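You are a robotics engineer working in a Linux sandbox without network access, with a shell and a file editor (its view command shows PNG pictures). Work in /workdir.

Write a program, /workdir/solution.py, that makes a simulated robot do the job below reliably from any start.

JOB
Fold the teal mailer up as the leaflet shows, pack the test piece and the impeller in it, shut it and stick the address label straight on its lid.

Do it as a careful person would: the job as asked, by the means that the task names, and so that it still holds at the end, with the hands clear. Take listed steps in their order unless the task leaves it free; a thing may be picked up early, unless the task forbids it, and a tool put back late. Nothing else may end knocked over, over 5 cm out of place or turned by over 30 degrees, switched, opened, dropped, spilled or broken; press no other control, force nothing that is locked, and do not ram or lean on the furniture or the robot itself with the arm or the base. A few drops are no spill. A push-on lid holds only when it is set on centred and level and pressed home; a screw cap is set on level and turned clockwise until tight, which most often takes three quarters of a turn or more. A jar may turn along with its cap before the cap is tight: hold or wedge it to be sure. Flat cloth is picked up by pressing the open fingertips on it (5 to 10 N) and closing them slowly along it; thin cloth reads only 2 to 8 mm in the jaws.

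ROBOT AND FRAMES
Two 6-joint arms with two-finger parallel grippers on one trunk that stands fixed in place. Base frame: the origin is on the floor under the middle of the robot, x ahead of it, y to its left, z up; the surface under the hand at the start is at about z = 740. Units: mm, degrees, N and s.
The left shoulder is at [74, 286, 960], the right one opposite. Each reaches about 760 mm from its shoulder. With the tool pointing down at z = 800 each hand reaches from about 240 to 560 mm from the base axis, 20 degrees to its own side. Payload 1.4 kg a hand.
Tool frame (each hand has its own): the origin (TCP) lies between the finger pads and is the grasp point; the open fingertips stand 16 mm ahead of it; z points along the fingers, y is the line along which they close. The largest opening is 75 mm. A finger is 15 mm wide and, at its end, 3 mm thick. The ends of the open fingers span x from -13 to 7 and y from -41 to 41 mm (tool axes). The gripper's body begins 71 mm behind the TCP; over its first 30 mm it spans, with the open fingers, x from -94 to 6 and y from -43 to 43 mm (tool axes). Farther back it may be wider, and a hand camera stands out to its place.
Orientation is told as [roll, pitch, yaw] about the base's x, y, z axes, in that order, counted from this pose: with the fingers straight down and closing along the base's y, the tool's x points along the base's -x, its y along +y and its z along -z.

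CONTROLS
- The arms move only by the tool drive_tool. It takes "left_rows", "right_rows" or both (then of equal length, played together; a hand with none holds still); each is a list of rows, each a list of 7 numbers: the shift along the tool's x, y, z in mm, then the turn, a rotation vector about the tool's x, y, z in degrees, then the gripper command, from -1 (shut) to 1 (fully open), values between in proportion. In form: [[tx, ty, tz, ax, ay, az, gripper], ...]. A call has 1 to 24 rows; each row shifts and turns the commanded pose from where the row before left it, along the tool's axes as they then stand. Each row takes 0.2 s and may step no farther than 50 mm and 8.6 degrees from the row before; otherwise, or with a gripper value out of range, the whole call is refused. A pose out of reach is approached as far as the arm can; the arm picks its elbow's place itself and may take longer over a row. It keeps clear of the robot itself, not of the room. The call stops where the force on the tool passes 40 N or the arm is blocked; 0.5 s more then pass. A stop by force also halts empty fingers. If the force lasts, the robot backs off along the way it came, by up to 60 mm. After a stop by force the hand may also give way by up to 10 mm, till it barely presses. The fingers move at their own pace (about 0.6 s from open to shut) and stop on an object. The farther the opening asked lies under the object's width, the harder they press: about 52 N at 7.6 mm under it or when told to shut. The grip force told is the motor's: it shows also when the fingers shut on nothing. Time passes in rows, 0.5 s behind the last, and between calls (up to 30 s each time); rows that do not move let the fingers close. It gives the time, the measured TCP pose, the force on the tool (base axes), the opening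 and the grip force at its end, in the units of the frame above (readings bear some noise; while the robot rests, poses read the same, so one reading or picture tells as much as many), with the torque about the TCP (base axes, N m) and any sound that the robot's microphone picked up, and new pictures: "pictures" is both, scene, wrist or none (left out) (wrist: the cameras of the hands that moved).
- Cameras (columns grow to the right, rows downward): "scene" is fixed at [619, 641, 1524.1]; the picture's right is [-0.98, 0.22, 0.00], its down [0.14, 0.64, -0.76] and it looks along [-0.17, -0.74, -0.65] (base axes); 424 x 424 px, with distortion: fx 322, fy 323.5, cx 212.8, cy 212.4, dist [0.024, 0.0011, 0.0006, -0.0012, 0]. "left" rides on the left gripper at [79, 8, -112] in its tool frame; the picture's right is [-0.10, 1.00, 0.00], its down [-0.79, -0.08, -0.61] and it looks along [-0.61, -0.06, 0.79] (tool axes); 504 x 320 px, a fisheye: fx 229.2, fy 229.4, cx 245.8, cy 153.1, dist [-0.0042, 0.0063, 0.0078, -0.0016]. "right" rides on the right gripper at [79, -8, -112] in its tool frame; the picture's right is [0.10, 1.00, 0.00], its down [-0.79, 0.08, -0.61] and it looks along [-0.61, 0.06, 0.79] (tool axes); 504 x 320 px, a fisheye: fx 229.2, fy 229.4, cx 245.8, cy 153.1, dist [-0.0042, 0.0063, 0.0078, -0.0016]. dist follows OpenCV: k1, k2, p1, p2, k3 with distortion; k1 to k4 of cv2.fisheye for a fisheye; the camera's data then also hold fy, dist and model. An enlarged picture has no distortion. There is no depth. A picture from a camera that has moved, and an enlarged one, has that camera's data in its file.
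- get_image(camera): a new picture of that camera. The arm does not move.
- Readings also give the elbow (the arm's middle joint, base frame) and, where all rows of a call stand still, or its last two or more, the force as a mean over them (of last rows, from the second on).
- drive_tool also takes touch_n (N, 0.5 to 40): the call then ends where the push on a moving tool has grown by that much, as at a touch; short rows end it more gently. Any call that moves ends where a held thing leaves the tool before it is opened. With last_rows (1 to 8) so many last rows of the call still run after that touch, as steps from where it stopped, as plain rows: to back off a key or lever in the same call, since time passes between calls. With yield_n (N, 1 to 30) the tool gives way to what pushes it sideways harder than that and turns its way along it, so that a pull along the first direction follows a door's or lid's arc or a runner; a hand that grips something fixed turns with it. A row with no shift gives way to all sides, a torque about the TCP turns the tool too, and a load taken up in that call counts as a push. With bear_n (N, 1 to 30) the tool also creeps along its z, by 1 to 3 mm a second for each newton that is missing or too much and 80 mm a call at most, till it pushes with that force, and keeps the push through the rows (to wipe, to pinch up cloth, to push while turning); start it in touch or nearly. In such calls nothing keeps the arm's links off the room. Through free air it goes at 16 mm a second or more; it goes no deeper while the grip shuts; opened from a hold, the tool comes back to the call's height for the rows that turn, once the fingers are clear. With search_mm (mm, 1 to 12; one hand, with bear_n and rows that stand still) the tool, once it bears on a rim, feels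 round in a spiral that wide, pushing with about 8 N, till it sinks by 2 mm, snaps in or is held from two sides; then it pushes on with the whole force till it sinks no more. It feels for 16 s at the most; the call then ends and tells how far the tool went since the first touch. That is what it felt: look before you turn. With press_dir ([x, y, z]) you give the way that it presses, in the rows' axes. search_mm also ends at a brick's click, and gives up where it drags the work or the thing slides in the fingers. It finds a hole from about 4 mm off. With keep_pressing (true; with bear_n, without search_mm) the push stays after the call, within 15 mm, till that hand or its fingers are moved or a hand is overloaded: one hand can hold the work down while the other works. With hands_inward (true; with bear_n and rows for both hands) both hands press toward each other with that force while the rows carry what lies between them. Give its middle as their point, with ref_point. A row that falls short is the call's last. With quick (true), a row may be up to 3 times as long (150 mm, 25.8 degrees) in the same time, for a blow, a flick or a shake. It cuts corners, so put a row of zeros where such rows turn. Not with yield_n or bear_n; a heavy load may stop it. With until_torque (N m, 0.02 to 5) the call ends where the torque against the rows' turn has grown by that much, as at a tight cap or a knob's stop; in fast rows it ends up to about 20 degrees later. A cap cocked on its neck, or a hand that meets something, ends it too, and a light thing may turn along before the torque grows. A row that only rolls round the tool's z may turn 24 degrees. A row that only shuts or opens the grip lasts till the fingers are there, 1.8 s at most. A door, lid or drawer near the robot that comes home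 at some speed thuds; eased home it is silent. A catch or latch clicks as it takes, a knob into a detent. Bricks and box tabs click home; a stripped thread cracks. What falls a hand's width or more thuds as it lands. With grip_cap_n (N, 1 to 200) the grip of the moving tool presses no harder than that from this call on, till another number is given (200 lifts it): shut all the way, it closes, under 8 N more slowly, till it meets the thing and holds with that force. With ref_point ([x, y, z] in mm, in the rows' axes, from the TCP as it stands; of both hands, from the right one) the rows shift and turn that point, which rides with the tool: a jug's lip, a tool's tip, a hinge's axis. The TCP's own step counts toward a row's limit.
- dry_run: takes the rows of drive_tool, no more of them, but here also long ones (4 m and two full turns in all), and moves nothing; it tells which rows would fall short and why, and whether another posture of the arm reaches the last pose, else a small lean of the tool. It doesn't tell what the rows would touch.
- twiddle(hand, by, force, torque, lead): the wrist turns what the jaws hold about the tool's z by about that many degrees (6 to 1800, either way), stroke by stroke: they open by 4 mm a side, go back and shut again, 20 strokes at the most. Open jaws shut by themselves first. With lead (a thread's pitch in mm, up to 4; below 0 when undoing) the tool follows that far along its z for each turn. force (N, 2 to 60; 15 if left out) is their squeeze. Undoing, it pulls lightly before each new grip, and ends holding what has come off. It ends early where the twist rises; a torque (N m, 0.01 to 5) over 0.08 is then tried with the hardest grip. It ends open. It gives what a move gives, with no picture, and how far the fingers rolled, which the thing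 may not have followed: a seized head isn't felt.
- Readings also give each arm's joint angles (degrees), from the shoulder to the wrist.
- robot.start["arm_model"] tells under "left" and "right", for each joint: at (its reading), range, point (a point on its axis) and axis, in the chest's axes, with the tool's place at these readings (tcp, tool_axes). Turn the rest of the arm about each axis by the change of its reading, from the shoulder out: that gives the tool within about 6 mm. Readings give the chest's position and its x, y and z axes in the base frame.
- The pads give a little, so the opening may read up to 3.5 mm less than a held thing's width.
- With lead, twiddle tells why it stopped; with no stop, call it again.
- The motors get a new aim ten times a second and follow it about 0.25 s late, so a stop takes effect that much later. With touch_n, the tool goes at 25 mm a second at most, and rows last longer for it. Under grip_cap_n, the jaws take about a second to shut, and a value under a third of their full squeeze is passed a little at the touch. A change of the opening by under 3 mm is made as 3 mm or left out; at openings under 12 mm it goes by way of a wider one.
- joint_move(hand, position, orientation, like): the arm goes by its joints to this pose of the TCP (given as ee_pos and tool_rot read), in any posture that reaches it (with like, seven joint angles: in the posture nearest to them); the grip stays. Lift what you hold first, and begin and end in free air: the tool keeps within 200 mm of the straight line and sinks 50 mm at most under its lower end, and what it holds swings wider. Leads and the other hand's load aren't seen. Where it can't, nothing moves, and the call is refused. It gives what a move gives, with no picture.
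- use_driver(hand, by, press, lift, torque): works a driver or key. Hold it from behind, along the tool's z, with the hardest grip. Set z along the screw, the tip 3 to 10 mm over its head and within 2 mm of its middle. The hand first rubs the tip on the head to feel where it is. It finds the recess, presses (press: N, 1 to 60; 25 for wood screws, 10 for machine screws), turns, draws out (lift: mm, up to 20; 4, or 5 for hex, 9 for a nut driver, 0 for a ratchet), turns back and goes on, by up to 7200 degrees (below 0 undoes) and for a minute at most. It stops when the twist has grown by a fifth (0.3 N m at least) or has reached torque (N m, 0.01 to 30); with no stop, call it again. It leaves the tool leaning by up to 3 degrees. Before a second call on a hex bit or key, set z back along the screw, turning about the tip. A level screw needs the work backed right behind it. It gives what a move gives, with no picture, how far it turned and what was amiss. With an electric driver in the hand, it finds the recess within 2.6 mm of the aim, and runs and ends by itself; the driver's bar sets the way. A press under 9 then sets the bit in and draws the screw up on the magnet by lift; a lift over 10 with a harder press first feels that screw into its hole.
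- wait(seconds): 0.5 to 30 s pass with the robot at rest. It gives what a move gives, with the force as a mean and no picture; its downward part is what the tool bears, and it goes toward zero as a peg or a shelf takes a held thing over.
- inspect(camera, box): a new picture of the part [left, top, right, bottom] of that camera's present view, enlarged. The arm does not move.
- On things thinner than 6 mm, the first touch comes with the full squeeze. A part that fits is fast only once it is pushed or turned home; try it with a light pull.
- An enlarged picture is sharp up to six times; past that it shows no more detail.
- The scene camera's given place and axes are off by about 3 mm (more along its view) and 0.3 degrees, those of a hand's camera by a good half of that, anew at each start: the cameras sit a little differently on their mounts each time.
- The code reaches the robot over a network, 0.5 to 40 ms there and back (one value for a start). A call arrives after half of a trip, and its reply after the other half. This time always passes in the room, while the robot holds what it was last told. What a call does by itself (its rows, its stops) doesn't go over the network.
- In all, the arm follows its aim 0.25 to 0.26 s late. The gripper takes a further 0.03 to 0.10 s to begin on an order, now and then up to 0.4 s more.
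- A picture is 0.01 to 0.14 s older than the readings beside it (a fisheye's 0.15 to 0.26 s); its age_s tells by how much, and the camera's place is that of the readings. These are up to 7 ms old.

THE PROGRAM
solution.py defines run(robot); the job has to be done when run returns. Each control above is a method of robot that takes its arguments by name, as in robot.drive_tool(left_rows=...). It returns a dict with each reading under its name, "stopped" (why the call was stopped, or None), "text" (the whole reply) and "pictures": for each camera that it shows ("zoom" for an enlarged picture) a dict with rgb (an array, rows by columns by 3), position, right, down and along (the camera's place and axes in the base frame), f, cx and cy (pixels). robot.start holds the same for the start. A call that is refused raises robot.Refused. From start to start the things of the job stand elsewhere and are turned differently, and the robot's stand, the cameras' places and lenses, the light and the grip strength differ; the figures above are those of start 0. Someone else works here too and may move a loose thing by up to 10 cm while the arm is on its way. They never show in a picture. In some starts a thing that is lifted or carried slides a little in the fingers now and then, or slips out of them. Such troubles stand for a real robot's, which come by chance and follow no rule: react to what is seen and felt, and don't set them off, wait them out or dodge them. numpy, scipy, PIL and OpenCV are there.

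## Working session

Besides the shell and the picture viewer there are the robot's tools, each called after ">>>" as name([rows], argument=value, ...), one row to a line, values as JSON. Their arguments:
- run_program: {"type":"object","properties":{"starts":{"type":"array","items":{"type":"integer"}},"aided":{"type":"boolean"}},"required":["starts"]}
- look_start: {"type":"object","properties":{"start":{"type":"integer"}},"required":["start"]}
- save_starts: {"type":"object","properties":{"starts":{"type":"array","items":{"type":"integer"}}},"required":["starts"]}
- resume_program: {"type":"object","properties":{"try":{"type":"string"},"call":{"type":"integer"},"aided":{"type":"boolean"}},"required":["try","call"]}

Start 0 reads:
time_s: 0.0
left_ee_pos: [267.0, 60.2, 955.9]
left_tool_rot: [-0.2, -0.3, -0.2]
left_contact_force: [0.5, -0.2, -0.2]
left_wrist_torque: [0.02, -0.02, 0.01]
left_finger_gap: 75.0
left_finger_force: 0.0
left_joint angles: [43.7, 16.2, 0.0, 91.4, 72.0, 90.1, 43.5]
left_elbow: [127.9, 235.1, 1213.0]
right_ee_pos: [340.7, -197.8, 956.0]
right_tool_rot: [0.8, -0.1, 0.2]
right_contact_force: [-0.3, -0.4, -0.1]
right_wrist_torque: [0.03, 0.01, -0.02]
right_finger_gap: 75.0
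right_finger_force: 0.0
right_joint angles: [17.2, 14.7, 0.0, 93.3, 71.5, 89.2, 17.0]
right_elbow: [143.0, -274.0, 1215.0]
chest position: [0.0, 0.1, 960.0]
chest axes: [[1.0, -0.0002, 0.0], [0.0002, 1.0, 0.0], [0.0, 0.0, 1.0]]
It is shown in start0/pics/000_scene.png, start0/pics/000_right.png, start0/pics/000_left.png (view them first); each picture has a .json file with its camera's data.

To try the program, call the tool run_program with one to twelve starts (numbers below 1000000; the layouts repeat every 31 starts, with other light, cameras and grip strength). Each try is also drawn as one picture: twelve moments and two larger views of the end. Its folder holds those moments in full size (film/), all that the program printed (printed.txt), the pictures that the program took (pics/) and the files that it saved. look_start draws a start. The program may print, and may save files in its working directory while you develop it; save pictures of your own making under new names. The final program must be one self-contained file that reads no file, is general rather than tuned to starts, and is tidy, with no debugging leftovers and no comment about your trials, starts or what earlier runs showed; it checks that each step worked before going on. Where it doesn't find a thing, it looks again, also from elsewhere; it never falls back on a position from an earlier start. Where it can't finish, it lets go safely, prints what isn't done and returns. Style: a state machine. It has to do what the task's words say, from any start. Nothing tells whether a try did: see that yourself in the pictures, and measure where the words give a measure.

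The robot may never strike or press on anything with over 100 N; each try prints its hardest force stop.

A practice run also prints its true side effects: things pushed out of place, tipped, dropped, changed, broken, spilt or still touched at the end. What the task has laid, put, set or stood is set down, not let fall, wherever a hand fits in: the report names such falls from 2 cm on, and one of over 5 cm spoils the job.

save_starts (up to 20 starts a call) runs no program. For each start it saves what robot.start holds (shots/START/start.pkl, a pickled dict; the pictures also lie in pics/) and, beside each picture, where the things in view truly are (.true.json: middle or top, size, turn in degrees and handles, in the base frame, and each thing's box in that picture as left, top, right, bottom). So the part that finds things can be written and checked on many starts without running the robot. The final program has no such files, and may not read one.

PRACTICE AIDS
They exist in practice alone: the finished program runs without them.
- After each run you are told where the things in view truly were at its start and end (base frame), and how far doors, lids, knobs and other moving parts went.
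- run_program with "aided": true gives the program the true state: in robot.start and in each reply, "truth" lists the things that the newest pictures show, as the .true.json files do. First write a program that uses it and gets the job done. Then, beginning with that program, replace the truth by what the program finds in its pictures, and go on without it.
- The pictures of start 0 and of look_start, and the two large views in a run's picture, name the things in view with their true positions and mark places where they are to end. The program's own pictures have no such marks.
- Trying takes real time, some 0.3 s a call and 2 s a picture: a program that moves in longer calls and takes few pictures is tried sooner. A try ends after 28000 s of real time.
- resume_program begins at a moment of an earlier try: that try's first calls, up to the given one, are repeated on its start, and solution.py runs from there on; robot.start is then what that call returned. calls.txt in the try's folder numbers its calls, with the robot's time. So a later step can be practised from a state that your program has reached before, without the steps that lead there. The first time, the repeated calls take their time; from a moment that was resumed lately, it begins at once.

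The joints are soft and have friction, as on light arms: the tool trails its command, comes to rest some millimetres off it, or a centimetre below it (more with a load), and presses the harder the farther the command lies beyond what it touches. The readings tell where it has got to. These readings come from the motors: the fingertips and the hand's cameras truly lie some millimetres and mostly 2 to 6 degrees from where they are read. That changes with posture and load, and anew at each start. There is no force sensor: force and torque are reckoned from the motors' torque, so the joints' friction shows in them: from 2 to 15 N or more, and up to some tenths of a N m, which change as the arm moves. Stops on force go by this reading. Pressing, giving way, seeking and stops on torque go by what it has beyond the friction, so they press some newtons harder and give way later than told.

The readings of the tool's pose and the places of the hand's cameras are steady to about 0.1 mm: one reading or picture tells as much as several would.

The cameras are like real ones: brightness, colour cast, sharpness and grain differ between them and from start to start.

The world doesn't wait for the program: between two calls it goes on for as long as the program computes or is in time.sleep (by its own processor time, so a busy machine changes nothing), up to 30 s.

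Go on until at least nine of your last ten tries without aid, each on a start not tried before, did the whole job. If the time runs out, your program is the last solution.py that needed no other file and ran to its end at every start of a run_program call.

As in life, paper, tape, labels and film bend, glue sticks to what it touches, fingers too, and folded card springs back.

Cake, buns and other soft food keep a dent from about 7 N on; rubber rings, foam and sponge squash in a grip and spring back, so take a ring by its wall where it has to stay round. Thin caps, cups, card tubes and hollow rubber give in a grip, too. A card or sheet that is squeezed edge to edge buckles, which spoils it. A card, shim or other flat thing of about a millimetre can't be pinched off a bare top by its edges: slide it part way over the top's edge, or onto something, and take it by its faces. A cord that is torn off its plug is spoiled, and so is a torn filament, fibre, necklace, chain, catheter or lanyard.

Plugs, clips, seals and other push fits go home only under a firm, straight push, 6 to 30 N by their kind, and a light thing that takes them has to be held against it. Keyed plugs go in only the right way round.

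```bash
cd /workdir; ls -laR . | head -50; for f in start0/pics/*.json; do echo $f; cat $f; echo; done; nproc; free -g; python3 -V
```

```text
.:
total 16
drwxr-xr-x  4 agent agent 4096 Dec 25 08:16 .
drwxr-xr-x 22 root  root  4096 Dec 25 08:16 ..
drwxr-xr-x  2 agent agent 4096 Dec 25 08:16 pics
drwxr-xr-x  3 agent agent 4096 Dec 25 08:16 start0

./pics:
total 8
drwxr-xr-x 2 agent agent 4096 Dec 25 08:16 .
drwxr-xr-x 4 agent agent 4096 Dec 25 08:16 ..

./start0:
total 12
drwxr-xr-x 3 agent agent 4096 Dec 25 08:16 .
drwxr-xr-x 4 agent agent 4096 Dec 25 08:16 ..
drwxr-xr-x 2 agent agent 4096 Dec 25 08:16 pics

./start0/pics:
total 832
drwxr-xr-x 2 agent agent   4096 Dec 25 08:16 .
drwxr-xr-x 3 agent agent   4096 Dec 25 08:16 ..
-rw-r--r-- 1 agent agent    274 Jan  1  1970 000_left.json
-rw-r--r-- 1 agent agent 286938 Jan  1  1970 000_left.png
-rw-r--r-- 1 agent agent    273 Jan  1  1970 000_right.json
-rw-r--r-- 1 agent agent 268369 Jan  1  1970 000_right.png
-rw-r--r-- 1 agent agent    270 Jan  1  1970 000_scene.json
-rw-r--r-- 1 agent agent 269805 Jan  1  1970 000_scene.png
start0/pics/000_left.json
{"position": [187.8, 69.2, 1068.5], "right": [0.1026, 0.9947, -0.0051], "down": [0.7841, -0.0777, 0.6157], "along": [0.6121, -0.0672, -0.7879], "f": 229.2, "cx": 245.8, "cy": 153.1, "fy": 229.4, "dist": [-0.0042, 0.0063, 0.0078, -0.0016], "model": "fisheye", "age_s": 0.202}
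start0/pics/000_right.json
{"position": [261.2, -207.9, 1068.1], "right": [-0.0993, 0.995, 0.0129], "down": [0.7862, 0.0705, 0.6139], "along": [0.6099, 0.0711, -0.7892], "f": 229.2, "cx": 245.8, "cy": 153.1, "fy": 229.4, "dist": [-0.0042, 0.0063, 0.0078, -0.0016], "model": "fisheye", "age_s": 0.171}
start0/pics/000_scene.json
{"position": [619.0, 641.0, 1524.1], "right": [-0.976, 0.2178, 0.0], "down": [0.1419, 0.6358, -0.7587], "along": [-0.1652, -0.7404, -0.6515], "f": 322.0, "cx": 212.8, "cy": 212.4, "fy": 323.5, "dist": [0.024, 0.0011, 0.0006, -0.0012, 0], "model": "radial", "age_s": 0.1}
2
               total        used        free      shared  buff/cache   available
Mem:               3           0           3           0           0           3
Swap:              0           0           0
Python 3.13.15
```

View /workdir/start0/pics/000_scene.png

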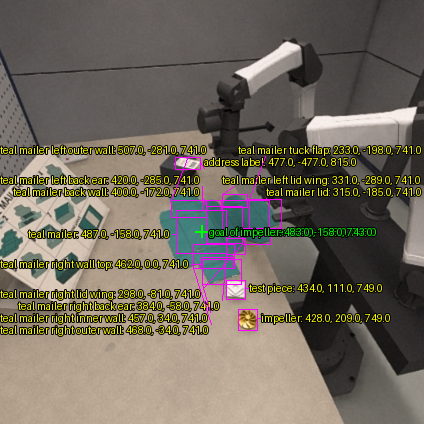

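View /workdir/start0/pics/000_right.png

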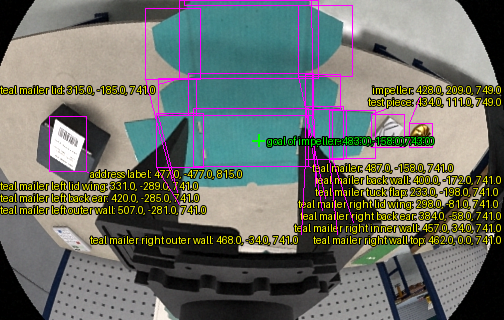

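View /workdir/start0/pics/000_left.png

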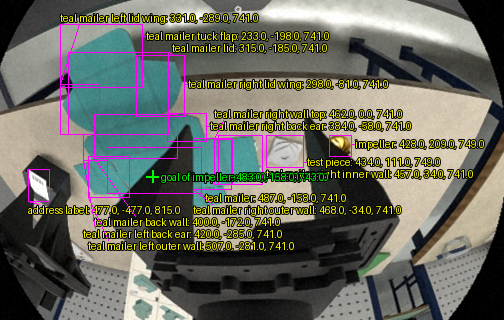

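>>> save_starts(starts=[0,1,2,3,4,5,6,7,8,9,10,11,12,13,14,15,16,17,18,19])

```text
shots/0: start.pkl, pics/000_scene.true.json, pics/000_right.true.json, pics/000_left.true.json
shots/1: start.pkl, pics/000_scene.true.json, pics/000_right.true.json, pics/000_left.true.json
shots/2: start.pkl, pics/000_scene.true.json, pics/000_right.true.json, pics/000_left.true.json
shots/3: start.pkl, pics/000_scene.true.json, pics/000_right.true.json, pics/000_left.true.json
shots/4: start.pkl, pics/000_scene.true.json, pics/000_right.true.json, pics/000_left.true.json
shots/5: start.pkl, pics/000_scene.true.json, pics/000_right.true.json, pics/000_left.true.json
shots/6: start.pkl, pics/000_scene.true.json, pics/000_right.true.json, pics/000_left.true.json
shots/7: start.pkl, pics/000_scene.true.json, pics/000_right.true.json, pics/000_left.true.json
shots/8: start.pkl, pics/000_scene.true.json, pics/000_right.true.json, pics/000_left.true.json
shots/9: start.pkl, pics/000_scene.true.json, pics/000_right.true.json, pics/000_left.true.json
shots/10: start.pkl, pics/000_scene.true.json, pics/000_right.true.json, pics/000_left.true.json
shots/11: start.pkl, pics/000_scene.true.json, pics/000_right.true.json, pics/000_left.true.json
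shots/12: start.pkl, pics/000_scene.true.json, pics/000_right.true.json, pics/000_left.true.json
shots/13: start.pkl, pics/000_scene.true.json, pics/000_right.true.json, pics/000_left.true.json
shots/14: start.pkl, pics/000_scene.true.json, pics/000_right.true.json, pics/000_left.true.json
shots/15: start.pkl, pics/000_scene.true.json, pics/000_right.true.json, pics/000_left.true.json
shots/16: start.pkl, pics/000_scene.true.json, pics/000_right.true.json, pics/000_left.true.json
shots/17: start.pkl, pics/000_scene.true.json, pics/000_right.true.json, pics/000_left.true.json
shots/18: start.pkl, pics/000_scene.true.json, pics/000_right.true.json, pics/000_left.true.json
shots/19: start.pkl, pics/000_scene.true.json, pics/000_right.true.json, pics/000_left.true.json
```

>>> look_start(start=1)

```text
time_s: 0.0
left_ee_pos: [273.6, 31.7, 985.9]
left_tool_rot: [-0.3, -1.1, -0.3]
left_contact_force: [-0.6, -0.1, -0.1]
left_wrist_torque: [-0.03, 0.02, 0.0]
left_finger_gap: 75.0
left_finger_force: 0.1
left_joint angles: [46.4, 21.4, 0.0, 77.5, 80.1, 90.5, 46.1]
left_elbow: [139.9, 216.1, 1206.2]
right_ee_pos: [314.4, -238.0, 1020.4]
right_tool_rot: [0.9, -0.5, 0.1]
right_contact_force: [0.2, -0.4, -0.8]
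right_wrist_torque: [0.01, 0.01, -0.03]
right_finger_gap: 75.0
right_finger_force: 0.1
right_joint angles: [11.3, 7.1, 0.0, 87.7, 84.5, 89.2, 11.2]
right_elbow: [112.0, -289.8, 1222.1]
chest position: [-0.1, -0.0, 959.9]
chest axes: [[1.0, -0.0002, 0.0], [0.0002, 1.0, 0.0], [0.0, 0.0, 1.0]]
pictures: runs/002_start1/pics/000_scene.png, runs/002_start1/pics/000_right.png, runs/002_start1/pics/000_left.png
```

>>> save_starts(starts=[20,21,22,23,24,25,26,27,28,29,30])

```text
shots/20: start.pkl, pics/000_scene.true.json, pics/000_right.true.json, pics/000_left.true.json
shots/21: start.pkl, pics/000_scene.true.json, pics/000_right.true.json, pics/000_left.true.json
shots/22: start.pkl, pics/000_scene.true.json, pics/000_right.true.json, pics/000_left.true.json
shots/23: start.pkl, pics/000_scene.true.json, pics/000_right.true.json, pics/000_left.true.json
shots/24: start.pkl, pics/000_scene.true.json, pics/000_right.true.json, pics/000_left.true.json
shots/25: start.pkl, pics/000_scene.true.json, pics/000_right.true.json, pics/000_left.true.json
shots/26: start.pkl, pics/000_scene.true.json, pics/000_right.true.json, pics/000_left.true.json
shots/27: start.pkl, pics/000_scene.true.json, pics/000_right.true.json, pics/000_left.true.json
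shots/28: start.pkl, pics/000_scene.true.json, pics/000_right.true.json, pics/000_left.true.json
shots/29: start.pkl, pics/000_scene.true.json, pics/000_right.true.json, pics/000_left.true.json
shots/30: start.pkl, pics/000_scene.true.json, pics/000_right.true.json, pics/000_left.true.json
```

```bash
cd /workdir; ls shots/0 shots/0/pics; python3 -c "
import json,pickle
d=json.load(open('shots/0/pics/000_scene.true.json'))
print(json.dumps(d)[:9000])
s=pickle.load(open('shots/0/start.pkl','rb'))
for k,v in s.items():
    if k!='pictures': print(k, v)
print({k:{kk:(vv if kk!='rgb' else vv.shape) for kk,vv in v.items()} for k,v in s['pictures'].items()})
"
```

```text
shots/0:
pics
start.pkl

shots/0/pics:
000_left.json
000_left.png
000_left.true.json
000_right.json
000_right.png
000_right.true.json
000_scene.json
000_scene.png
000_scene.true.json
{"time_s": 0.0, "things": [{"name": "teal mailer", "centre": [487.0, -158.0, 741.0], "size": [186.0, 113.0, 3.0], "yaw": 99.0, "tilt": 0, "foot_top_z": [740.0, 743.0], "box": [176, 210, 226, 253]}, {"name": "test piece", "centre": [434.0, 111.0, 749.0], "size": [52.0, 52.0, 18.0], "yaw": 162.0, "tilt": 0, "foot_top_z": [740.0, 758.0], "box": [226, 280, 245, 299]}, {"name": "teal mailer inside", "top": [483.0, -158.0, 743.0], "size": [142.0, 86.0], "yaw": 99.0}, {"name": "impeller", "centre": [428.0, 209.0, 749.0], "size": [52.0, 52.0, 18.0], "yaw": -119.0, "tilt": 0, "foot_top_z": [740.0, 758.0], "box": [238, 309, 257, 330]}, {"name": "address label", "centre": [477.0, -477.0, 815.0], "size": [60.0, 90.0, 0.0], "yaw": -125.0, "tilt": 0, "foot_top_z": [814.0, 816.0], "box": [175, 157, 200, 169]}, {"name": "teal mailer lid", "centre": [315.0, -185.0, 741.0], "moves": "turns", "axis": [-0.16, 0.99, 0.0], "pivot": [369.0, -176.0, 741.0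], "now": -0.0, "shut_open": [90.0, 0.0], "box": [222, 200, 269, 236]}, {"name": "teal mailer back wall", "centre": [400.0, -172.0, 741.0], "moves": "turns", "axis": [-0.16, 0.99, 0.0], "pivot": [431.0, -167.0, 741.0], "now": -0.0, "shut_open": [90.0, 0.0], "box": [206, 206, 242, 243]}, {"name": "teal mailer left lid wing", "centre": [331.0, -289.0, 741.0], "handles": [[323.0, -313.0, 741.0]], "moves": "turns", "axis": [-0.99, -0.16, 0.0], "pivot": [329.0, -266.0, 741.0], "now": 0.0, "shut_open": [90.0, 0.0], "box": [222, 194, 247, 207]}, {"name": "teal mailer tuck flap", "centre": [233.0, -198.0, 741.0], "handles": [[213.0, -201.0, 741.0]], "moves": "turns", "axis": [-0.16, 0.99, 0.0], "pivot": [261.0, -194.0, 741.0], "now": -0.0, "shut_open": [90.0, 0.0], "box": [249, 199, 281, 228]}, {"name": "teal mailer left back ear", "centre": [420.0, -285.0, 741.0], "handles": [[427.0, -303.0, 741.0]], "moves": "turns", "axis": [-0.99, -0.16, 0.0], "pivot": [414.0, -260.0, 741.0], "now": 0.0, "shut_open": [90.0, 0.0], "box": [202, 200, 221, 210]}, {"name": "teal mailer right lid wing", "centre": [298.0, -81.0, 741.0], "handles": [[283.0, -60.0, 741.0]], "moves": "turns", "axis": [0.99, 0.16, 0.0], "pivot": [304.0, -104.0, 741.0], "now": 0.0, "shut_open": [90.0, 0.0], "box": [242, 228, 270, 244]}, {"name": "teal mailer right back ear", "centre": [384.0, -58.0, 741.0], "handles": [[384.0, -38.0, 741.0]], "moves": "turns", "axis": [0.99, 0.16, 0.0], "pivot": [386.0, -83.0, 741.0], "now": 0.0, "shut_open": [90.0, 0.0], "box": [226, 238, 245, 254]}, {"name": "teal mailer left outer wall", "centre": [507.0, -281.0, 741.0], "moves": "turns", "axis": [-0.99, -0.16, 0.0], "pivot": [502.0, -250.0, 741.0], "now": -0.0, "shut_open": [90.0, 0.0], "box": [171, 200, 206, 217]}, {"name": "teal mailer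 right inner wall", "centre": [457.0, 34.0, 741.0], "handles": [[453.0, 57.0, 741.0]], "moves": "turns", "axis": [0.99, 0.16, 0.0], "pivot": [462.0, 3.0, 741.0], "now": 0.0, "shut_open": [90.0, 0.0], "box": [202, 259, 241, 284]}, {"name": "teal mailer right wall top", "centre": [462.0, 0.0, 741.0], "moves": "turns", "axis": [0.99, 0.16, 0.0], "pivot": [463.0, -3.0, 741.0], "now": 0.0, "shut_open": [90.0, 0.0], "box": [201, 257, 233, 268]}, {"name": "teal mailer right outer wall", "centre": [468.0, -34.0, 741.0], "moves": "turns", "axis": [0.99, 0.16, 0.0], "pivot": [473.0, -66.0, 741.0], "now": -0.0, "shut_open": [90.0, 0.0], "box": [193, 244, 234, 268]}]}
stopped None
text time_s: 0.0
left_ee_pos: [267.0, 60.2, 955.9]
left_tool_rot: [-0.2, -0.3, -0.2]
left_contact_force: [0.5, -0.2, -0.2]
left_wrist_torque: [0.02, -0.02, 0.01]
left_finger_gap: 75.0
left_finger_force: 0.0
left_joint angles: [43.7, 16.2, 0.0, 91.4, 72.0, 90.1, 43.5]
left_elbow: [127.9, 235.1, 1213.0]
right_ee_pos: [340.7, -197.8, 956.0]
right_tool_rot: [0.8, -0.1, 0.2]
right_contact_force: [-0.3, -0.4, -0.1]
right_wrist_torque: [0.03, 0.01, -0.02]
right_finger_gap: 75.0
right_finger_force: 0.0
right_joint angles: [17.2, 14.7, 0.0, 93.3, 71.5, 89.2, 17.0]
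right_elbow: [143.0, -274.0, 1215.0]
chest position: [0.0, 0.1, 960.0]
chest axes: [[1.0, -0.0002, 0.0], [0.0002, 1.0, 0.0], [0.0, 0.0, 1.0]]
time_s 0.0
left_ee_pos [267.0, 60.2, 955.9]
left_tool_rot [-0.2, -0.3, -0.2]
left_contact_force [0.5, -0.2, -0.2]
left_wrist_torque [0.02, -0.02, 0.01]
left_finger_gap 75.0
left_finger_force 0.0
left_joint angles [43.7, 16.2, 0.0, 91.4, 72.0, 90.1, 43.5]
left_elbow [127.9, 235.1, 1213.0]
right_ee_pos [340.7, -197.8, 956.0]
right_tool_rot [0.8, -0.1, 0.2]
right_contact_force [-0.3, -0.4, -0.1]
right_wrist_torque [0.03, 0.01, -0.02]
right_finger_gap 75.0
right_finger_force 0.0
right_joint angles [17.2, 14.7, 0.0, 93.3, 71.5, 89.2, 17.0]
right_elbow [143.0, -274.0, 1215.0]
chest position [0.0, 0.1, 960.0]
chest axes [[1.0, -0.0002, 0.0], [0.0002, 1.0, 0.0], [0.0, 0.0, 1.0]]
arm_model {'left': {'at': [43.7, 16.23, 0.0, 91.39, 71.99, 90.05, 43.49], 'range': [[-148.0, 173.0], [-88.0, 118.0], [0.0, 0.0], [2.0, 175.0], [-88.0, 88.0], [2.0, 178.0], [-118.0, 118.0]], 'point': [[60.0, 300.0, -40.9], [74.4, 286.2, 0.0], [74.4, 286.2, 0.0], [127.8, 235.2, 253.5], [309.7, 61.3, 236.5], [338.7, 33.7, 162.8], [310.3, 60.8, 127.2]], 'axis': [[0.0, 0.0, -1.0], [0.6909, 0.7229, 0.0], [0.0, 0.0, 0.0], [0.6909, 0.7229, 0.0], [0.6909, 0.7229, 0.0], [0.7229, -0.6909, 0.0067], [-0.0055, 0.004, 1.0]], 'slides': [False, False, False, False, False, False, False], 'tcp': [267.0, 60.5, -4.1], 'tool_axes': [[-1.0, 0.0037, -0.0055], [0.0037, 1.0, -0.0039], [0.0055, -0.004, -1.0]]}, 'right': {'at': [17.17, 14.74, 0.0, 93.34, 71.54, 89.25, 16.98], 'range': [[-148.0, 173.0], [-88.0, 118.0], [0.0, 0.0], [2.0, 175.0], [-88.0, 88.0], [2.0, 178.0], [-118.0, 118.0]], 'point': [[60.0, -300.0, -40.9], [79.1, -294.1, 0.0], [79.1, -294.1, 0.0], [143.3, -274.2, 255.3], [383.6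, -200.0, 236.3], [421.8, -188.2, 162.6], [384.2, -199.4, 127.0]], 'axis': [[0.0, 0.0, 1.0], [-0.2952, 0.9554, 0.0], [0.0, 0.0, 0.0], [-0.2952, 0.9554, 0.0], [-0.2952, 0.9554, 0.0], [-0.9554, -0.2952, -0.0066], [0.0024, 0.0145, -0.9999]], 'slides': [False, False, False, False, False, False, False], 'tcp': [340.5, -197.6, -4.1], 'tool_axes': [[-1.0, -0.0034, -0.0025], [-0.0034, 0.9999, 0.0145], [0.0024, 0.0145, -0.9999]]}}
{'scene': {'position': array([ 619. ,  641. , 1524.1]), 'right': array([-0.976 ,  0.2178,  0.    ]), 'down': array([ 0.1419,  0.6358, -0.7587]), 'along': array([-0.1652, -0.7404, -0.6515]), 'f': 322.0, 'cx': 212.8, 'cy': 212.4, 'fy': 323.5, 'dist': array([ 0.024 ,  0.0011,  0.0006, -0.0012,  0.    ]), 'model': 'radial', 'age_s': 0.1, 'rgb': (424, 424, 3)}, 'right': {'position': array([ 261.2, -207.9, 1068.1]), 'right': array([-0.0993,  0.995 ,  0.0129]), 'down': array([0.7862, 0.0705, 0.6139]), 'along': array([ 0.6099,  0.0711, -0.7892]), 'f': 229.2, 'cx': 245.8, 'cy': 153.1, 'fy': 229.4, 'dist': array([-0.0042,  0.0063,  0.0078, -0.0016]), 'model': 'fisheye', 'age_s': 0.171, 'rgb': (320, 504, 3)}, 'left': {'position': array([ 187.8,   69.2, 1068.5]), 'right': array([ 0.1026,  0.9947, -0.0051]), 'down': array([ 0.7841, -0.0777,  0.6157]), 'along': array([ 0.6121, -0.0672, -0.7879]), 'f': 229.2, 'cx': 245.8, 'cy': 153.1, 'fy': 229.4, 'dist': array([-0.0042,  0.0063,  0.0078, -0.0016]), 'model': 'fisheye', 'age_s': 0.202, 'rgb': (320, 504, 3)}}
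```

```bash
cd /workdir; cat > tab.py <<'E'
import json,pickle,glob
for s in range(31):
    T={}
    for c in ('scene','left','right'):
        for t in json.load(open(f'shots/{s}/pics/000_{c}.true.json'))['things']:
            T[t['name']]=t
    st=pickle.load(open(f'shots/{s}/start.pkl','rb'))
    print(s, st['pictures']['scene']['position'], st['left_ee_pos'], st['right_ee_pos'])
    for n,t in T.items():
        if 'moves' not in t: print('    ',n,t.get('centre',t.get('top')),t['size'],t['yaw'])
    if s<3: print([n for n in T])
E
python3 tab.py
python3 -c "
from PIL import Image
im=Image.new('RGB',(424*4,424*3))
for s in range(12):
    im.paste(Image.open(f'shots/{s}/pics/000_scene.png'),(424*(s%4),424*(s//4)))
im.save('pics/m0.png')
"
```

```text
0 [ 619.   641.  1524.1] [267.0, 60.2, 955.9] [340.7, -197.8, 956.0]
     teal mailer [487.0, -158.0, 741.0] [186.0, 113.0, 3.0] 99.0
     test piece [434.0, 111.0, 749.0] [52.0, 52.0, 18.0] 162.0
     teal mailer inside [483.0, -158.0, 743.0] [142.0, 86.0] 99.0
     impeller [428.0, 209.0, 749.0] [52.0, 52.0, 18.0] -119.0
     address label [477.0, -477.0, 815.0] [60.0, 90.0, 0.0] -125.0
['teal mailer', 'test piece', 'teal mailer inside', 'impeller', 'address label', 'teal mailer lid', 'teal mailer back wall', 'teal mailer left lid wing', 'teal mailer tuck flap', 'teal mailer left back ear', 'teal mailer right lid wing', 'teal mailer right back ear', 'teal mailer left outer wall', 'teal mailer right inner wall', 'teal mailer right wall top', 'teal mailer right outer wall']
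1 [ 281.  -865.5 1439.9] [273.6, 31.7, 985.9] [314.4, -238.0, 1020.4]
     teal mailer [382.0, -144.0, 741.0] [186.0, 113.0, 3.0] -118.0
     test piece [242.0, 75.0, 749.0] [52.0, 52.0, 18.0] 118.0
     teal mailer inside [385.0, -146.0, 743.0] [142.0, 86.0] -118.0
     impeller [325.0, 183.0, 749.0] [52.0, 52.0, 18.0] 154.0
     address label [338.0, -453.0, 815.0] [60.0, 90.0, 0.0] -80.0
['teal mailer', 'test piece', 'teal mailer inside', 'impeller', 'address label', 'teal mailer left front ear', 'teal mailer right outer wall', 'teal mailer right wall top', 'teal mailer front wall', 'teal mailer right front ear', 'teal mailer right inner wall', 'teal mailer right back ear', 'teal mailer left outer wall', 'teal mailer left wall top', 'teal mailer left inner wall', 'teal mailer back wall']
2 [  -71.3 -1035.5  1689. ] [325.3, 86.1, 956.3] [294.2, -157.6, 1009.0]
     teal mailer [382.0, -26.0, 741.0] [186.0, 113.0, 3.0] -119.0
     test piece [329.0, 259.0, 749.0] [52.0, 52.0, 18.0] -117.0
     teal mailer inside [385.0, -28.0, 743.0] [142.0, 86.0] -119.0
     impeller [252.0, 141.0, 749.0] [52.0, 52.0, 18.0] 166.0
     address label [278.0, -428.0, 815.0] [60.0, 90.0, 0.0] -115.0
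['teal mailer', 'test piece', 'teal mailer inside', 'impeller', 'address label', 'teal mailer left front ear', 'teal mailer front wall', 'teal mailer left outer wall', 'teal mailer left wall top', 'teal mailer right wall top', 'teal mailer right outer wall', 'teal mailer left inner wall', 'teal mailer right inner wall', 'teal mailer right front ear', 'teal mailer right back ear', 'teal mailer left back ear']
3 [ -71.5 -988.3 1680.3] [253.7, 471.8, 976.8] [308.2, -127.6, 956.4]
     teal mailer [544.0, -1.0, 741.0] [186.0, 113.0, 3.0] 51.0
     test piece [538.0, 310.0, 749.0] [52.0, 52.0, 18.0] 69.0
     teal mailer inside [541.0, 1.0, 743.0] [142.0, 86.0] 51.0
     impeller [651.0, 234.0, 749.0] [52.0, 52.0, 18.0] 14.0
     address label [353.0, -389.0, 815.0] [60.0, 90.0, 0.0] -91.0
     label feeder [391.0, -389.0, 777.0] [120.0, 118.0, 75.0] -91.0
4 [  56.5 1074.4 1567.1] [312.1, 111.4, 955.7] [292.9, -161.9, 1011.2]
     teal mailer [378.0, -60.0, 741.0] [186.0, 113.0, 3.0] -115.0
     test piece [211.0, 80.0, 749.0] [52.0, 52.0, 18.0] -151.0
     teal mailer inside [382.0, -62.0, 743.0] [142.0, 86.0] -115.0
     impeller [397.0, 356.0, 749.0] [52.0, 52.0, 18.0] 45.0
     address label [232.0, -335.0, 815.0] [60.0, 90.0, 0.0] -112.0
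     label feeder [267.0, -349.0, 777.0] [120.0, 118.0, 75.0] -112.0
5 [ 363.4 -768.5 1551.3] [315.9, 107.3, 957.0] [316.9, -101.7, 956.2]
     teal mailer [471.0, -45.0, 741.0] [186.0, 113.0, 3.0] 19.0
     test piece [442.0, 373.0, 749.0] [52.0, 52.0, 18.0] 167.0
     teal mailer inside [469.0, -41.0, 743.0] [142.0, 86.0] 19.0
     impeller [575.0, 233.0, 749.0] [52.0, 52.0, 18.0] 153.0
     address label [368.0, -412.0, 815.0] [60.0, 90.0, 0.0] -91.0
6 [ -28.1  732.9 1372.6] [283.0, 274.9, 1022.8] [300.8, -392.3, 951.5]
     teal mailer [414.0, 79.0, 741.0] [186.0, 113.0, 3.0] -43.0
     test piece [307.0, 343.0, 749.0] [52.0, 52.0, 18.0] 15.0
     teal mailer inside [416.0, 82.0, 743.0] [142.0, 86.0] -43.0
     impeller [420.0, 390.0, 749.0] [52.0, 52.0, 18.0] 79.0
     address label [406.0, -194.0, 815.0] [60.0, 90.0, 0.0] -106.0
     label feeder [442.0, -204.0, 777.0] [120.0, 118.0, 75.0] -106.0
7 [ 155.7 -449.6 1728.5] [311.0, 539.9, 956.8] [273.6, -447.9, 1004.1]
     teal mailer [459.0, -43.0, 741.0] [186.0, 113.0, 3.0] -77.0
     test piece [604.0, 314.0, 749.0] [52.0, 52.0, 18.0] -102.0
     teal mailer inside [463.0, -42.0, 743.0] [142.0, 86.0] -77.0
     impeller [442.0, 275.0, 749.0] [52.0, 52.0, 18.0] -38.0
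     address label [572.0, -258.0, 815.0] [60.0, 90.0, 0.0] -99.0
8 [-101.4 1209.2 1990.9] [334.6, 209.2, 955.4] [322.8, -91.5, 956.1]
     teal mailer [433.0, 55.0, 741.0] [186.0, 113.0, 3.0] -97.0
     test piece [575.0, 260.0, 749.0] [52.0, 52.0, 18.0] -56.0
     teal mailer inside [437.0, 54.0, 743.0] [142.0, 86.0] -97.0
     impeller [495.0, 429.0, 749.0] [52.0, 52.0, 18.0] -89.0
     address label [418.0, -324.0, 815.0] [60.0, 90.0, 0.0] -88.0
9 [-347.6  339.8 2020.8] [266.7, 70.3, 986.8] [323.5, -229.4, 993.2]
     teal mailer [485.0, -149.0, 741.0] [186.0, 113.0, 3.0] 20.0
     test piece [357.0, 188.0, 749.0] [52.0, 52.0, 18.0] -155.0
     teal mailer inside [484.0, -146.0, 743.0] [142.0, 86.0] 20.0
     impeller [377.0, 332.0, 749.0] [52.0, 52.0, 18.0] -85.0
     address label [248.0, -429.0, 815.0] [60.0, 90.0, 0.0] -93.0
     label feeder [286.0, -431.0, 777.0] [120.0, 118.0, 75.0] -93.0
10 [ 485.   769.9 1546.8] [251.9, 471.5, 1011.4] [258.3, -86.1, 1009.4]
     teal mailer [483.0, -36.0, 741.0] [186.0, 113.0, 3.0] -130.0
     test piece [417.0, 219.0, 749.0] [52.0, 52.0, 18.0] -109.0
     teal mailer inside [486.0, -39.0, 743.0] [142.0, 86.0] -130.0
     impeller [536.0, 425.0, 749.0] [52.0, 52.0, 18.0] 169.0
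     address label [419.0, -375.0, 815.0] [60.0, 90.0, 0.0] -101.0
     label feeder [456.0, -383.0, 777.0] [120.0, 118.0, 75.0] -101.0
11 [-167.7 1278.1 1904.2] [321.3, 232.8, 1017.7] [269.0, -42.7, 1003.4]
     teal mailer [487.0, 111.0, 741.0] [186.0, 113.0, 3.0] -74.0
     test piece [302.0, 181.0, 749.0] [52.0, 52.0, 18.0] 76.0
     teal mailer inside [491.0, 112.0, 743.0] [142.0, 86.0] -74.0
     impeller [450.0, 425.0, 749.0] [52.0, 52.0, 18.0] 102.0
     address label [437.0, -255.0, 815.0] [60.0, 90.0, 0.0] -125.0
     label feeder [468.0, -277.0, 777.0] [120.0, 118.0, 75.0] -125.0
12 [ 459.9 -836.9 1370.7] [327.5, 219.0, 989.9] [268.0, -60.7, 994.2]
     teal mailer [448.0, 20.0, 741.0] [186.0, 113.0, 3.0] -118.0
     test piece [458.0, 385.0, 749.0] [52.0, 52.0, 18.0] 28.0
     teal mailer inside [452.0, 18.0, 743.0] [142.0, 86.0] -118.0
     impeller [341.0, 354.0, 749.0] [52.0, 52.0, 18.0] -39.0
     address label [530.0, -399.0, 815.0] [60.0, 90.0, 0.0] -67.0
13 [ -77.4 1107.  2041.4] [332.5, 221.5, 1002.0] [321.6, -89.5, 956.6]
     teal mailer [457.0, -4.0, 741.0] [186.0, 113.0, 3.0] -110.0
     test piece [322.0, 287.0, 749.0] [52.0, 52.0, 18.0] -118.0
     teal mailer inside [461.0, -6.0, 743.0] [142.0, 86.0] -110.0
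     impeller [412.0, 315.0, 749.0] [52.0, 52.0, 18.0] 120.0
     address label [504.0, -295.0, 815.0] [60.0, 90.0, 0.0] -115.0
14 [ 473.4  614.8 1506.3] [324.9, 76.9, 957.1] [354.1, -174.0, 956.1]
     teal mailer [422.0, -86.0, 741.0] [186.0, 113.0, 3.0] -94.0
     test piece [441.0, 224.0, 749.0] [52.0, 52.0, 18.0] -66.0
     teal mailer inside [426.0, -86.0, 743.0] [142.0, 86.0] -94.0
     impeller [590.0, 187.0, 749.0] [52.0, 52.0, 18.0] -166.0
     address label [512.0, -427.0, 815.0] [60.0, 90.0, 0.0] -69.0
15 [ 309.3  622.5 1484.1] [260.5, 81.1, 1008.8] [327.1, -221.7, 984.0]
     teal mailer [460.0, -123.0, 741.0] [186.0, 113.0, 3.0] -38.0
     test piece [482.0, 264.0, 749.0] [52.0, 52.0, 18.0] 80.0
     teal mailer inside [462.0, -119.0, 743.0] [142.0, 86.0] -38.0
     impeller [512.0, 163.0, 749.0] [52.0, 52.0, 18.0] 98.0
     address label [538.0, -399.0, 815.0] [60.0, 90.0, 0.0] -53.0
     label feeder [568.0, -376.0, 777.0] [120.0, 118.0, 75.0] -53.0
16 [ 272.6  787.1 1451. ] [323.0, 83.6, 957.0] [353.7, -174.5, 956.4]
     teal mailer [496.0, -112.0, 741.0] [186.0, 113.0, 3.0] -21.0
     test piece [252.0, 265.0, 749.0] [52.0, 52.0, 18.0] 163.0
     teal mailer inside [497.0, -109.0, 743.0] [142.0, 86.0] -21.0
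     impeller [356.0, 185.0, 749.0] [52.0, 52.0, 18.0] 95.0
     address label [366.0, -371.0, 815.0] [60.0, 90.0, 0.0] -81.0
     label feeder [403.0, -365.0, 777.0] [120.0, 118.0, 75.0] -81.0
17 [ 470.6 -670.4 1564.5] [356.3, 177.2, 956.3] [316.4, -92.6, 957.2]
     teal mailer [391.0, -22.0, 741.0] [186.0, 113.0, 3.0] 107.0
     test piece [524.0, 416.0, 749.0] [52.0, 52.0, 18.0] -47.0
     teal mailer inside [387.0, -23.0, 743.0] [142.0, 86.0] 107.0
     impeller [365.0, 285.0, 749.0] [52.0, 52.0, 18.0] -121.0
     address label [424.0, -313.0, 815.0] [60.0, 90.0, 0.0] -98.0
18 [ 360.3 -796.7 1543.1] [351.9, 180.0, 956.7] [312.1, -103.6, 957.9]
     teal mailer [467.0, 9.0, 741.0] [186.0, 113.0, 3.0] -121.0
     test piece [477.0, 294.0, 749.0] [52.0, 52.0, 18.0] -13.0
     teal mailer inside [471.0, 7.0, 743.0] [142.0, 86.0] -121.0
     impeller [593.0, 306.0, 749.0] [52.0, 52.0, 18.0] -142.0
     address label [421.0, -374.0, 815.0] [60.0, 90.0, 0.0] -121.0
19 [ 307.1 -762.7 1563.6] [268.5, 49.1, 956.4] [331.9, -213.2, 955.9]
     teal mailer [517.0, -123.0, 741.0] [186.0, 113.0, 3.0] 123.0
     test piece [402.0, 255.0, 749.0] [52.0, 52.0, 18.0] 5.0
     teal mailer inside [513.0, -125.0, 743.0] [142.0, 86.0] 123.0
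     impeller [491.0, 197.0, 749.0] [52.0, 52.0, 18.0] -116.0
     address label [471.0, -440.0, 815.0] [60.0, 90.0, 0.0] -89.0
20 [ 442.6  703.6 1496.6] [319.5, 95.3, 956.7] [348.9, -273.6, 955.4]
     teal mailer [399.0, -139.0, 741.0] [186.0, 113.0, 3.0] -120.0
     test piece [562.0, 185.0, 749.0] [52.0, 52.0, 18.0] 81.0
     teal mailer inside [402.0, -141.0, 743.0] [142.0, 86.0] -120.0
     impeller [322.0, 197.0, 749.0] [52.0, 52.0, 18.0] -26.0
     address label [450.0, -441.0, 815.0] [60.0, 90.0, 0.0] -89.0
     label feeder [488.0, -441.0, 777.0] [120.0, 118.0, 75.0] -89.0
21 [ 133.2  548.6 1463.3] [261.7, 88.4, 1019.1] [340.4, -203.2, 980.1]
     teal mailer [445.0, -101.0, 741.0] [186.0, 113.0, 3.0] -98.0
     test piece [354.0, 201.0, 749.0] [52.0, 52.0, 18.0] 148.0
     teal mailer inside [449.0, -101.0, 743.0] [142.0, 86.0] -98.0
     impeller [533.0, 251.0, 749.0] [52.0, 52.0, 18.0] 12.0
     address label [444.0, -471.0, 815.0] [60.0, 90.0, 0.0] -59.0
     label feeder [476.0, -451.0, 777.0] [120.0, 118.0, 75.0] -59.0
22 [ 152.8  920.3 1708. ] [250.8, 103.0, 1013.3] [358.6, -167.4, 955.1]
     teal mailer [433.0, -12.0, 741.0] [186.0, 113.0, 3.0] -180.0
     test piece [264.0, 212.0, 749.0] [52.0, 52.0, 18.0] 80.0
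     teal mailer inside [433.0, -16.0, 743.0] [142.0, 86.0] -180.0
     impeller [492.0, 318.0, 749.0] [52.0, 52.0, 18.0] -51.0
     address label [363.0, -390.0, 815.0] [60.0, 90.0, 0.0] -90.0
     label feeder [401.0, -390.0, 777.0] [120.0, 118.0, 75.0] -90.0
23 [ 270.5  594.7 1430.5] [251.5, 106.3, 1014.8] [343.2, -200.5, 980.6]
     teal mailer [425.0, -64.0, 741.0] [186.0, 113.0, 3.0] -169.0
     test piece [559.0, 199.0, 749.0] [52.0, 52.0, 18.0] -43.0
     teal mailer inside [426.0, -68.0, 743.0] [142.0, 86.0] -169.0
     impeller [382.0, 186.0, 749.0] [52.0, 52.0, 18.0] 21.0
     address label [389.0, -424.0, 815.0] [60.0, 90.0, 0.0] -84.0
     label feeder [427.0, -420.0, 777.0] [120.0, 118.0, 75.0] -84.0
24 [ 262.9 -126.4 1894.6] [272.7, 31.3, 956.6] [348.3, -254.1, 956.0]
     teal mailer [429.0, -151.0, 741.0] [186.0, 113.0, 3.0] -44.0
     test piece [437.0, 186.0, 749.0] [52.0, 52.0, 18.0] 166.0
     teal mailer inside [432.0, -148.0, 743.0] [142.0, 86.0] -44.0
     impeller [559.0, 206.0, 749.0] [52.0, 52.0, 18.0] -120.0
     address label [328.0, -479.0, 815.0] [60.0, 90.0, 0.0] -129.0
     label feeder [358.0, -503.0, 777.0] [120.0, 118.0, 75.0] -129.0
25 [ 122.8 -760.8 1429.2] [347.6, 186.3, 956.3] [317.0, -100.3, 955.9]
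     teal mailer [441.0, -7.0, 741.0] [186.0, 113.0, 3.0] -135.0
     test piece [365.0, 272.0, 749.0] [52.0, 52.0, 18.0] -104.0
     teal mailer inside [444.0, -10.0, 743.0] [142.0, 86.0] -135.0
     impeller [399.0, 166.0, 749.0] [52.0, 52.0, 18.0] -94.0
     address label [392.0, -359.0, 815.0] [60.0, 90.0, 0.0] -114.0
26 [ 663.2 -822.3 1500.7] [320.9, 81.1, 956.9] [321.9, -228.3, 956.0]
     teal mailer [468.0, -130.0, 741.0] [186.0, 113.0, 3.0] -94.0
     test piece [385.0, 198.0, 749.0] [52.0, 52.0, 18.0] 23.0
     teal mailer inside [472.0, -130.0, 743.0] [142.0, 86.0] -94.0
     impeller [577.0, 120.0, 749.0] [52.0, 52.0, 18.0] -146.0
     address label [544.0, -428.0, 815.0] [60.0, 90.0, 0.0] -60.0
27 [  90.7  790.8 1392.2] [289.7, 165.8, 981.1] [285.1, -423.5, 985.9]
     teal mailer [442.0, 0.0, 741.0] [186.0, 113.0, 3.0] -81.0
     test piece [318.0, 324.0, 749.0] [52.0, 52.0, 18.0] 45.0
     teal mailer inside [446.0, 1.0, 743.0] [142.0, 86.0] -81.0
     impeller [357.0, 427.0, 749.0] [52.0, 52.0, 18.0] 162.0
     address label [530.0, -287.0, 815.0] [60.0, 90.0, 0.0] -92.0
     label feeder [568.0, -288.0, 777.0] [120.0, 118.0, 75.0] -92.0
28 [ -127.2 -1293.   1785.9] [258.7, 76.9, 991.6] [247.8, -112.4, 1024.0]
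     teal mailer [403.0, -131.0, 741.0] [186.0, 113.0, 3.0] -24.0
     test piece [361.0, 319.0, 749.0] [52.0, 52.0, 18.0] -159.0
     teal mailer inside [404.0, -127.0, 743.0] [142.0, 86.0] -24.0
     impeller [253.0, 183.0, 749.0] [52.0, 52.0, 18.0] 18.0
     address label [346.0, -308.0, 815.0] [60.0, 90.0, 0.0] -115.0
     label feeder [381.0, -324.0, 777.0] [120.0, 118.0, 75.0] -115.0
29 [ 214.7 -744.5 1433.4] [354.5, 181.2, 956.4] [304.4, -137.1, 1013.3]
     teal mailer [457.0, -7.0, 741.0] [186.0, 113.0, 3.0] -140.0
     test piece [401.0, 240.0, 749.0] [52.0, 52.0, 18.0] 51.0
     teal mailer inside [460.0, -10.0, 743.0] [142.0, 86.0] -140.0
     impeller [262.0, 139.0, 749.0] [52.0, 52.0, 18.0] 80.0
     address label [313.0, -268.0, 815.0] [60.0, 90.0, 0.0] -112.0
     label feeder [349.0, -283.0, 777.0] [120.0, 118.0, 75.0] -112.0
30 [ -20.  1208.  1853.5] [314.2, 108.7, 956.2] [311.6, -118.2, 956.1]
     teal mailer [438.0, 6.0, 741.0] [186.0, 113.0, 3.0] -160.0
     test piece [399.0, 198.0, 749.0] [52.0, 52.0, 18.0] 127.0
     teal mailer inside [439.0, 2.0, 743.0] [142.0, 86.0] -160.0
     impeller [481.0, 263.0, 749.0] [52.0, 52.0, 18.0] -89.0
     address label [348.0, -408.0, 815.0] [60.0, 90.0, 0.0] -121.0
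```

View /workdir/pics/m0.png

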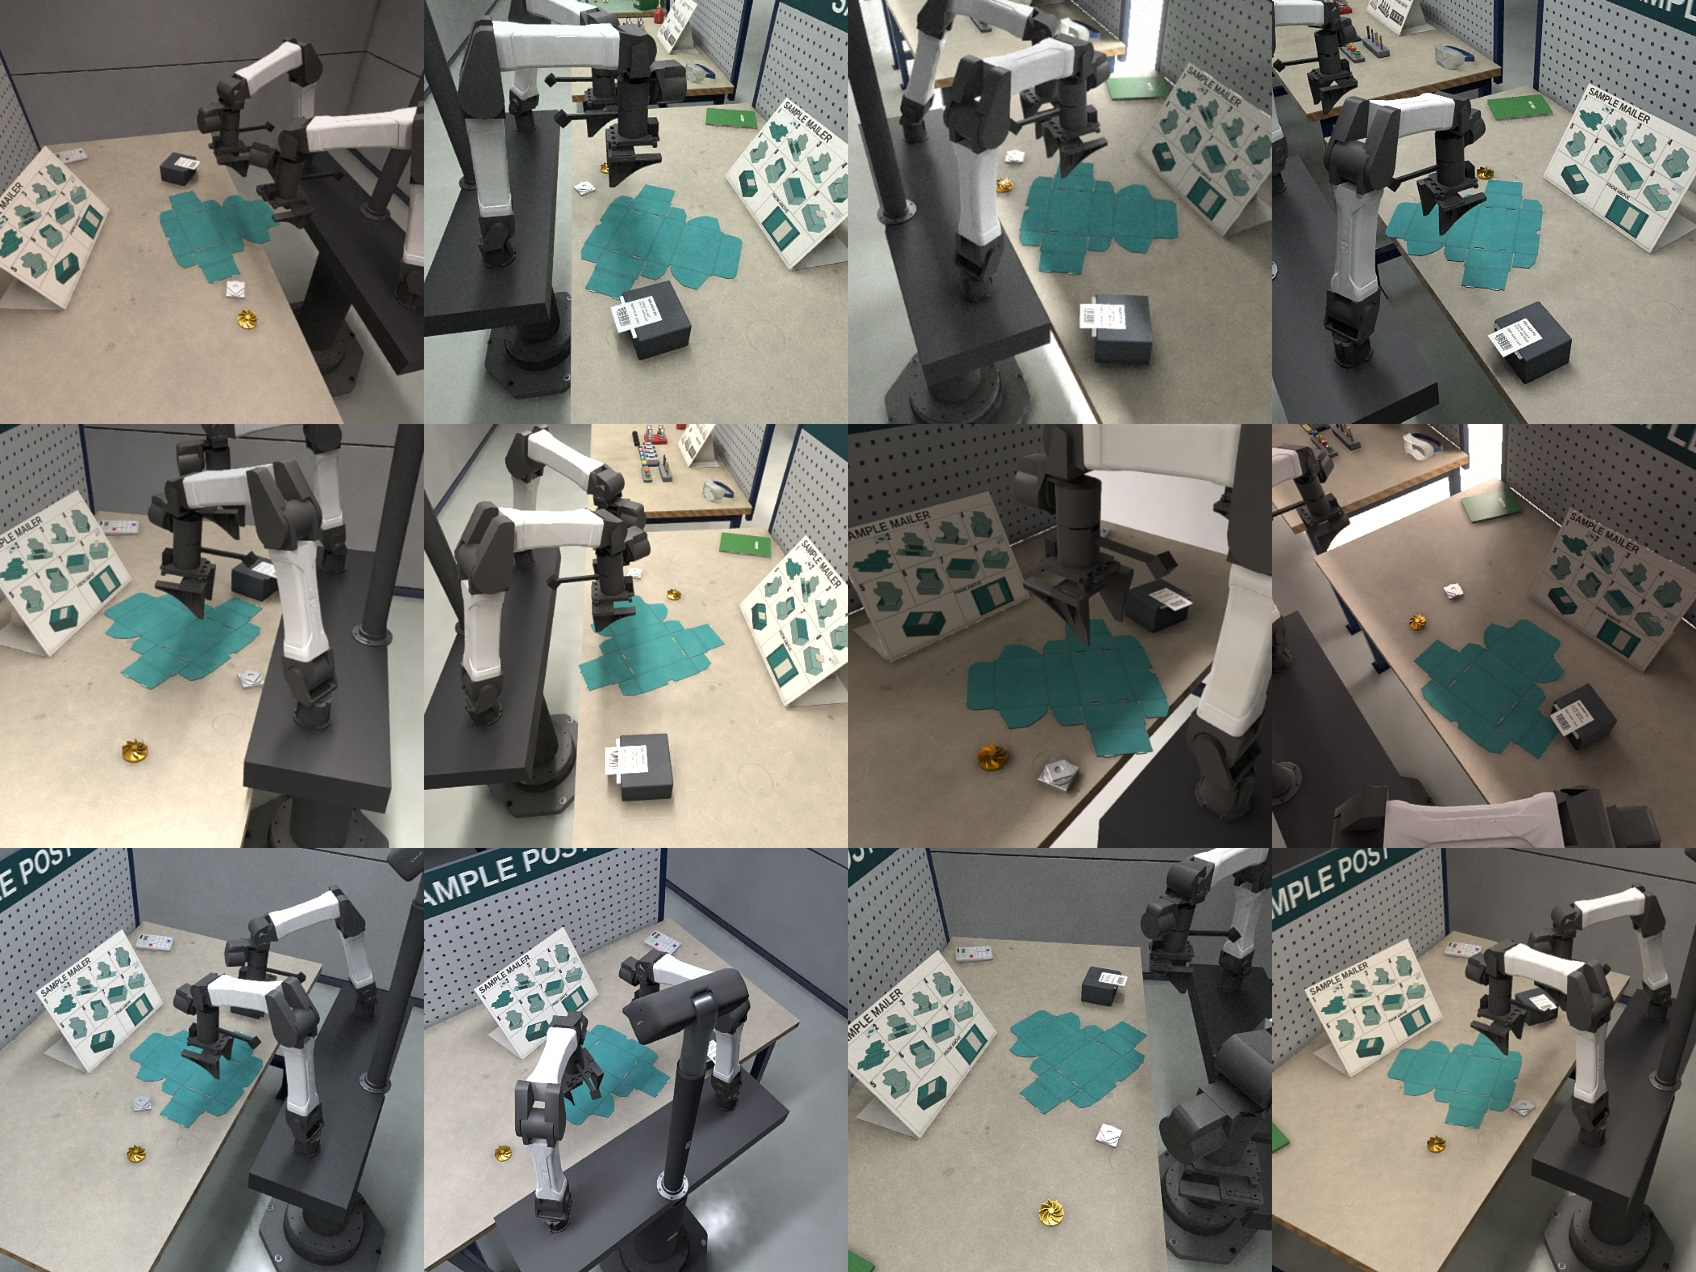

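```bash
cd /workdir; cat > solution.py <<'E'
import numpy as np, json
from PIL import Image
def run(robot):
    print(json.dumps(robot.start.get('truth')))
    for i,box in enumerate([[265,70,424,229],[110,155,250,295],[185,300,275,390],[175,140,245,210]]):
        r=robot.inspect(camera='scene',box=box)
        print(r['text'])
        p=r['pictures']['zoom']
        print({k:v for k,v in p.items() if k!='rgb'},p['rgb'].shape)
        Image.fromarray(p['rgb']).save(f'z{i}.png')
E
```

```text
(no output)
```

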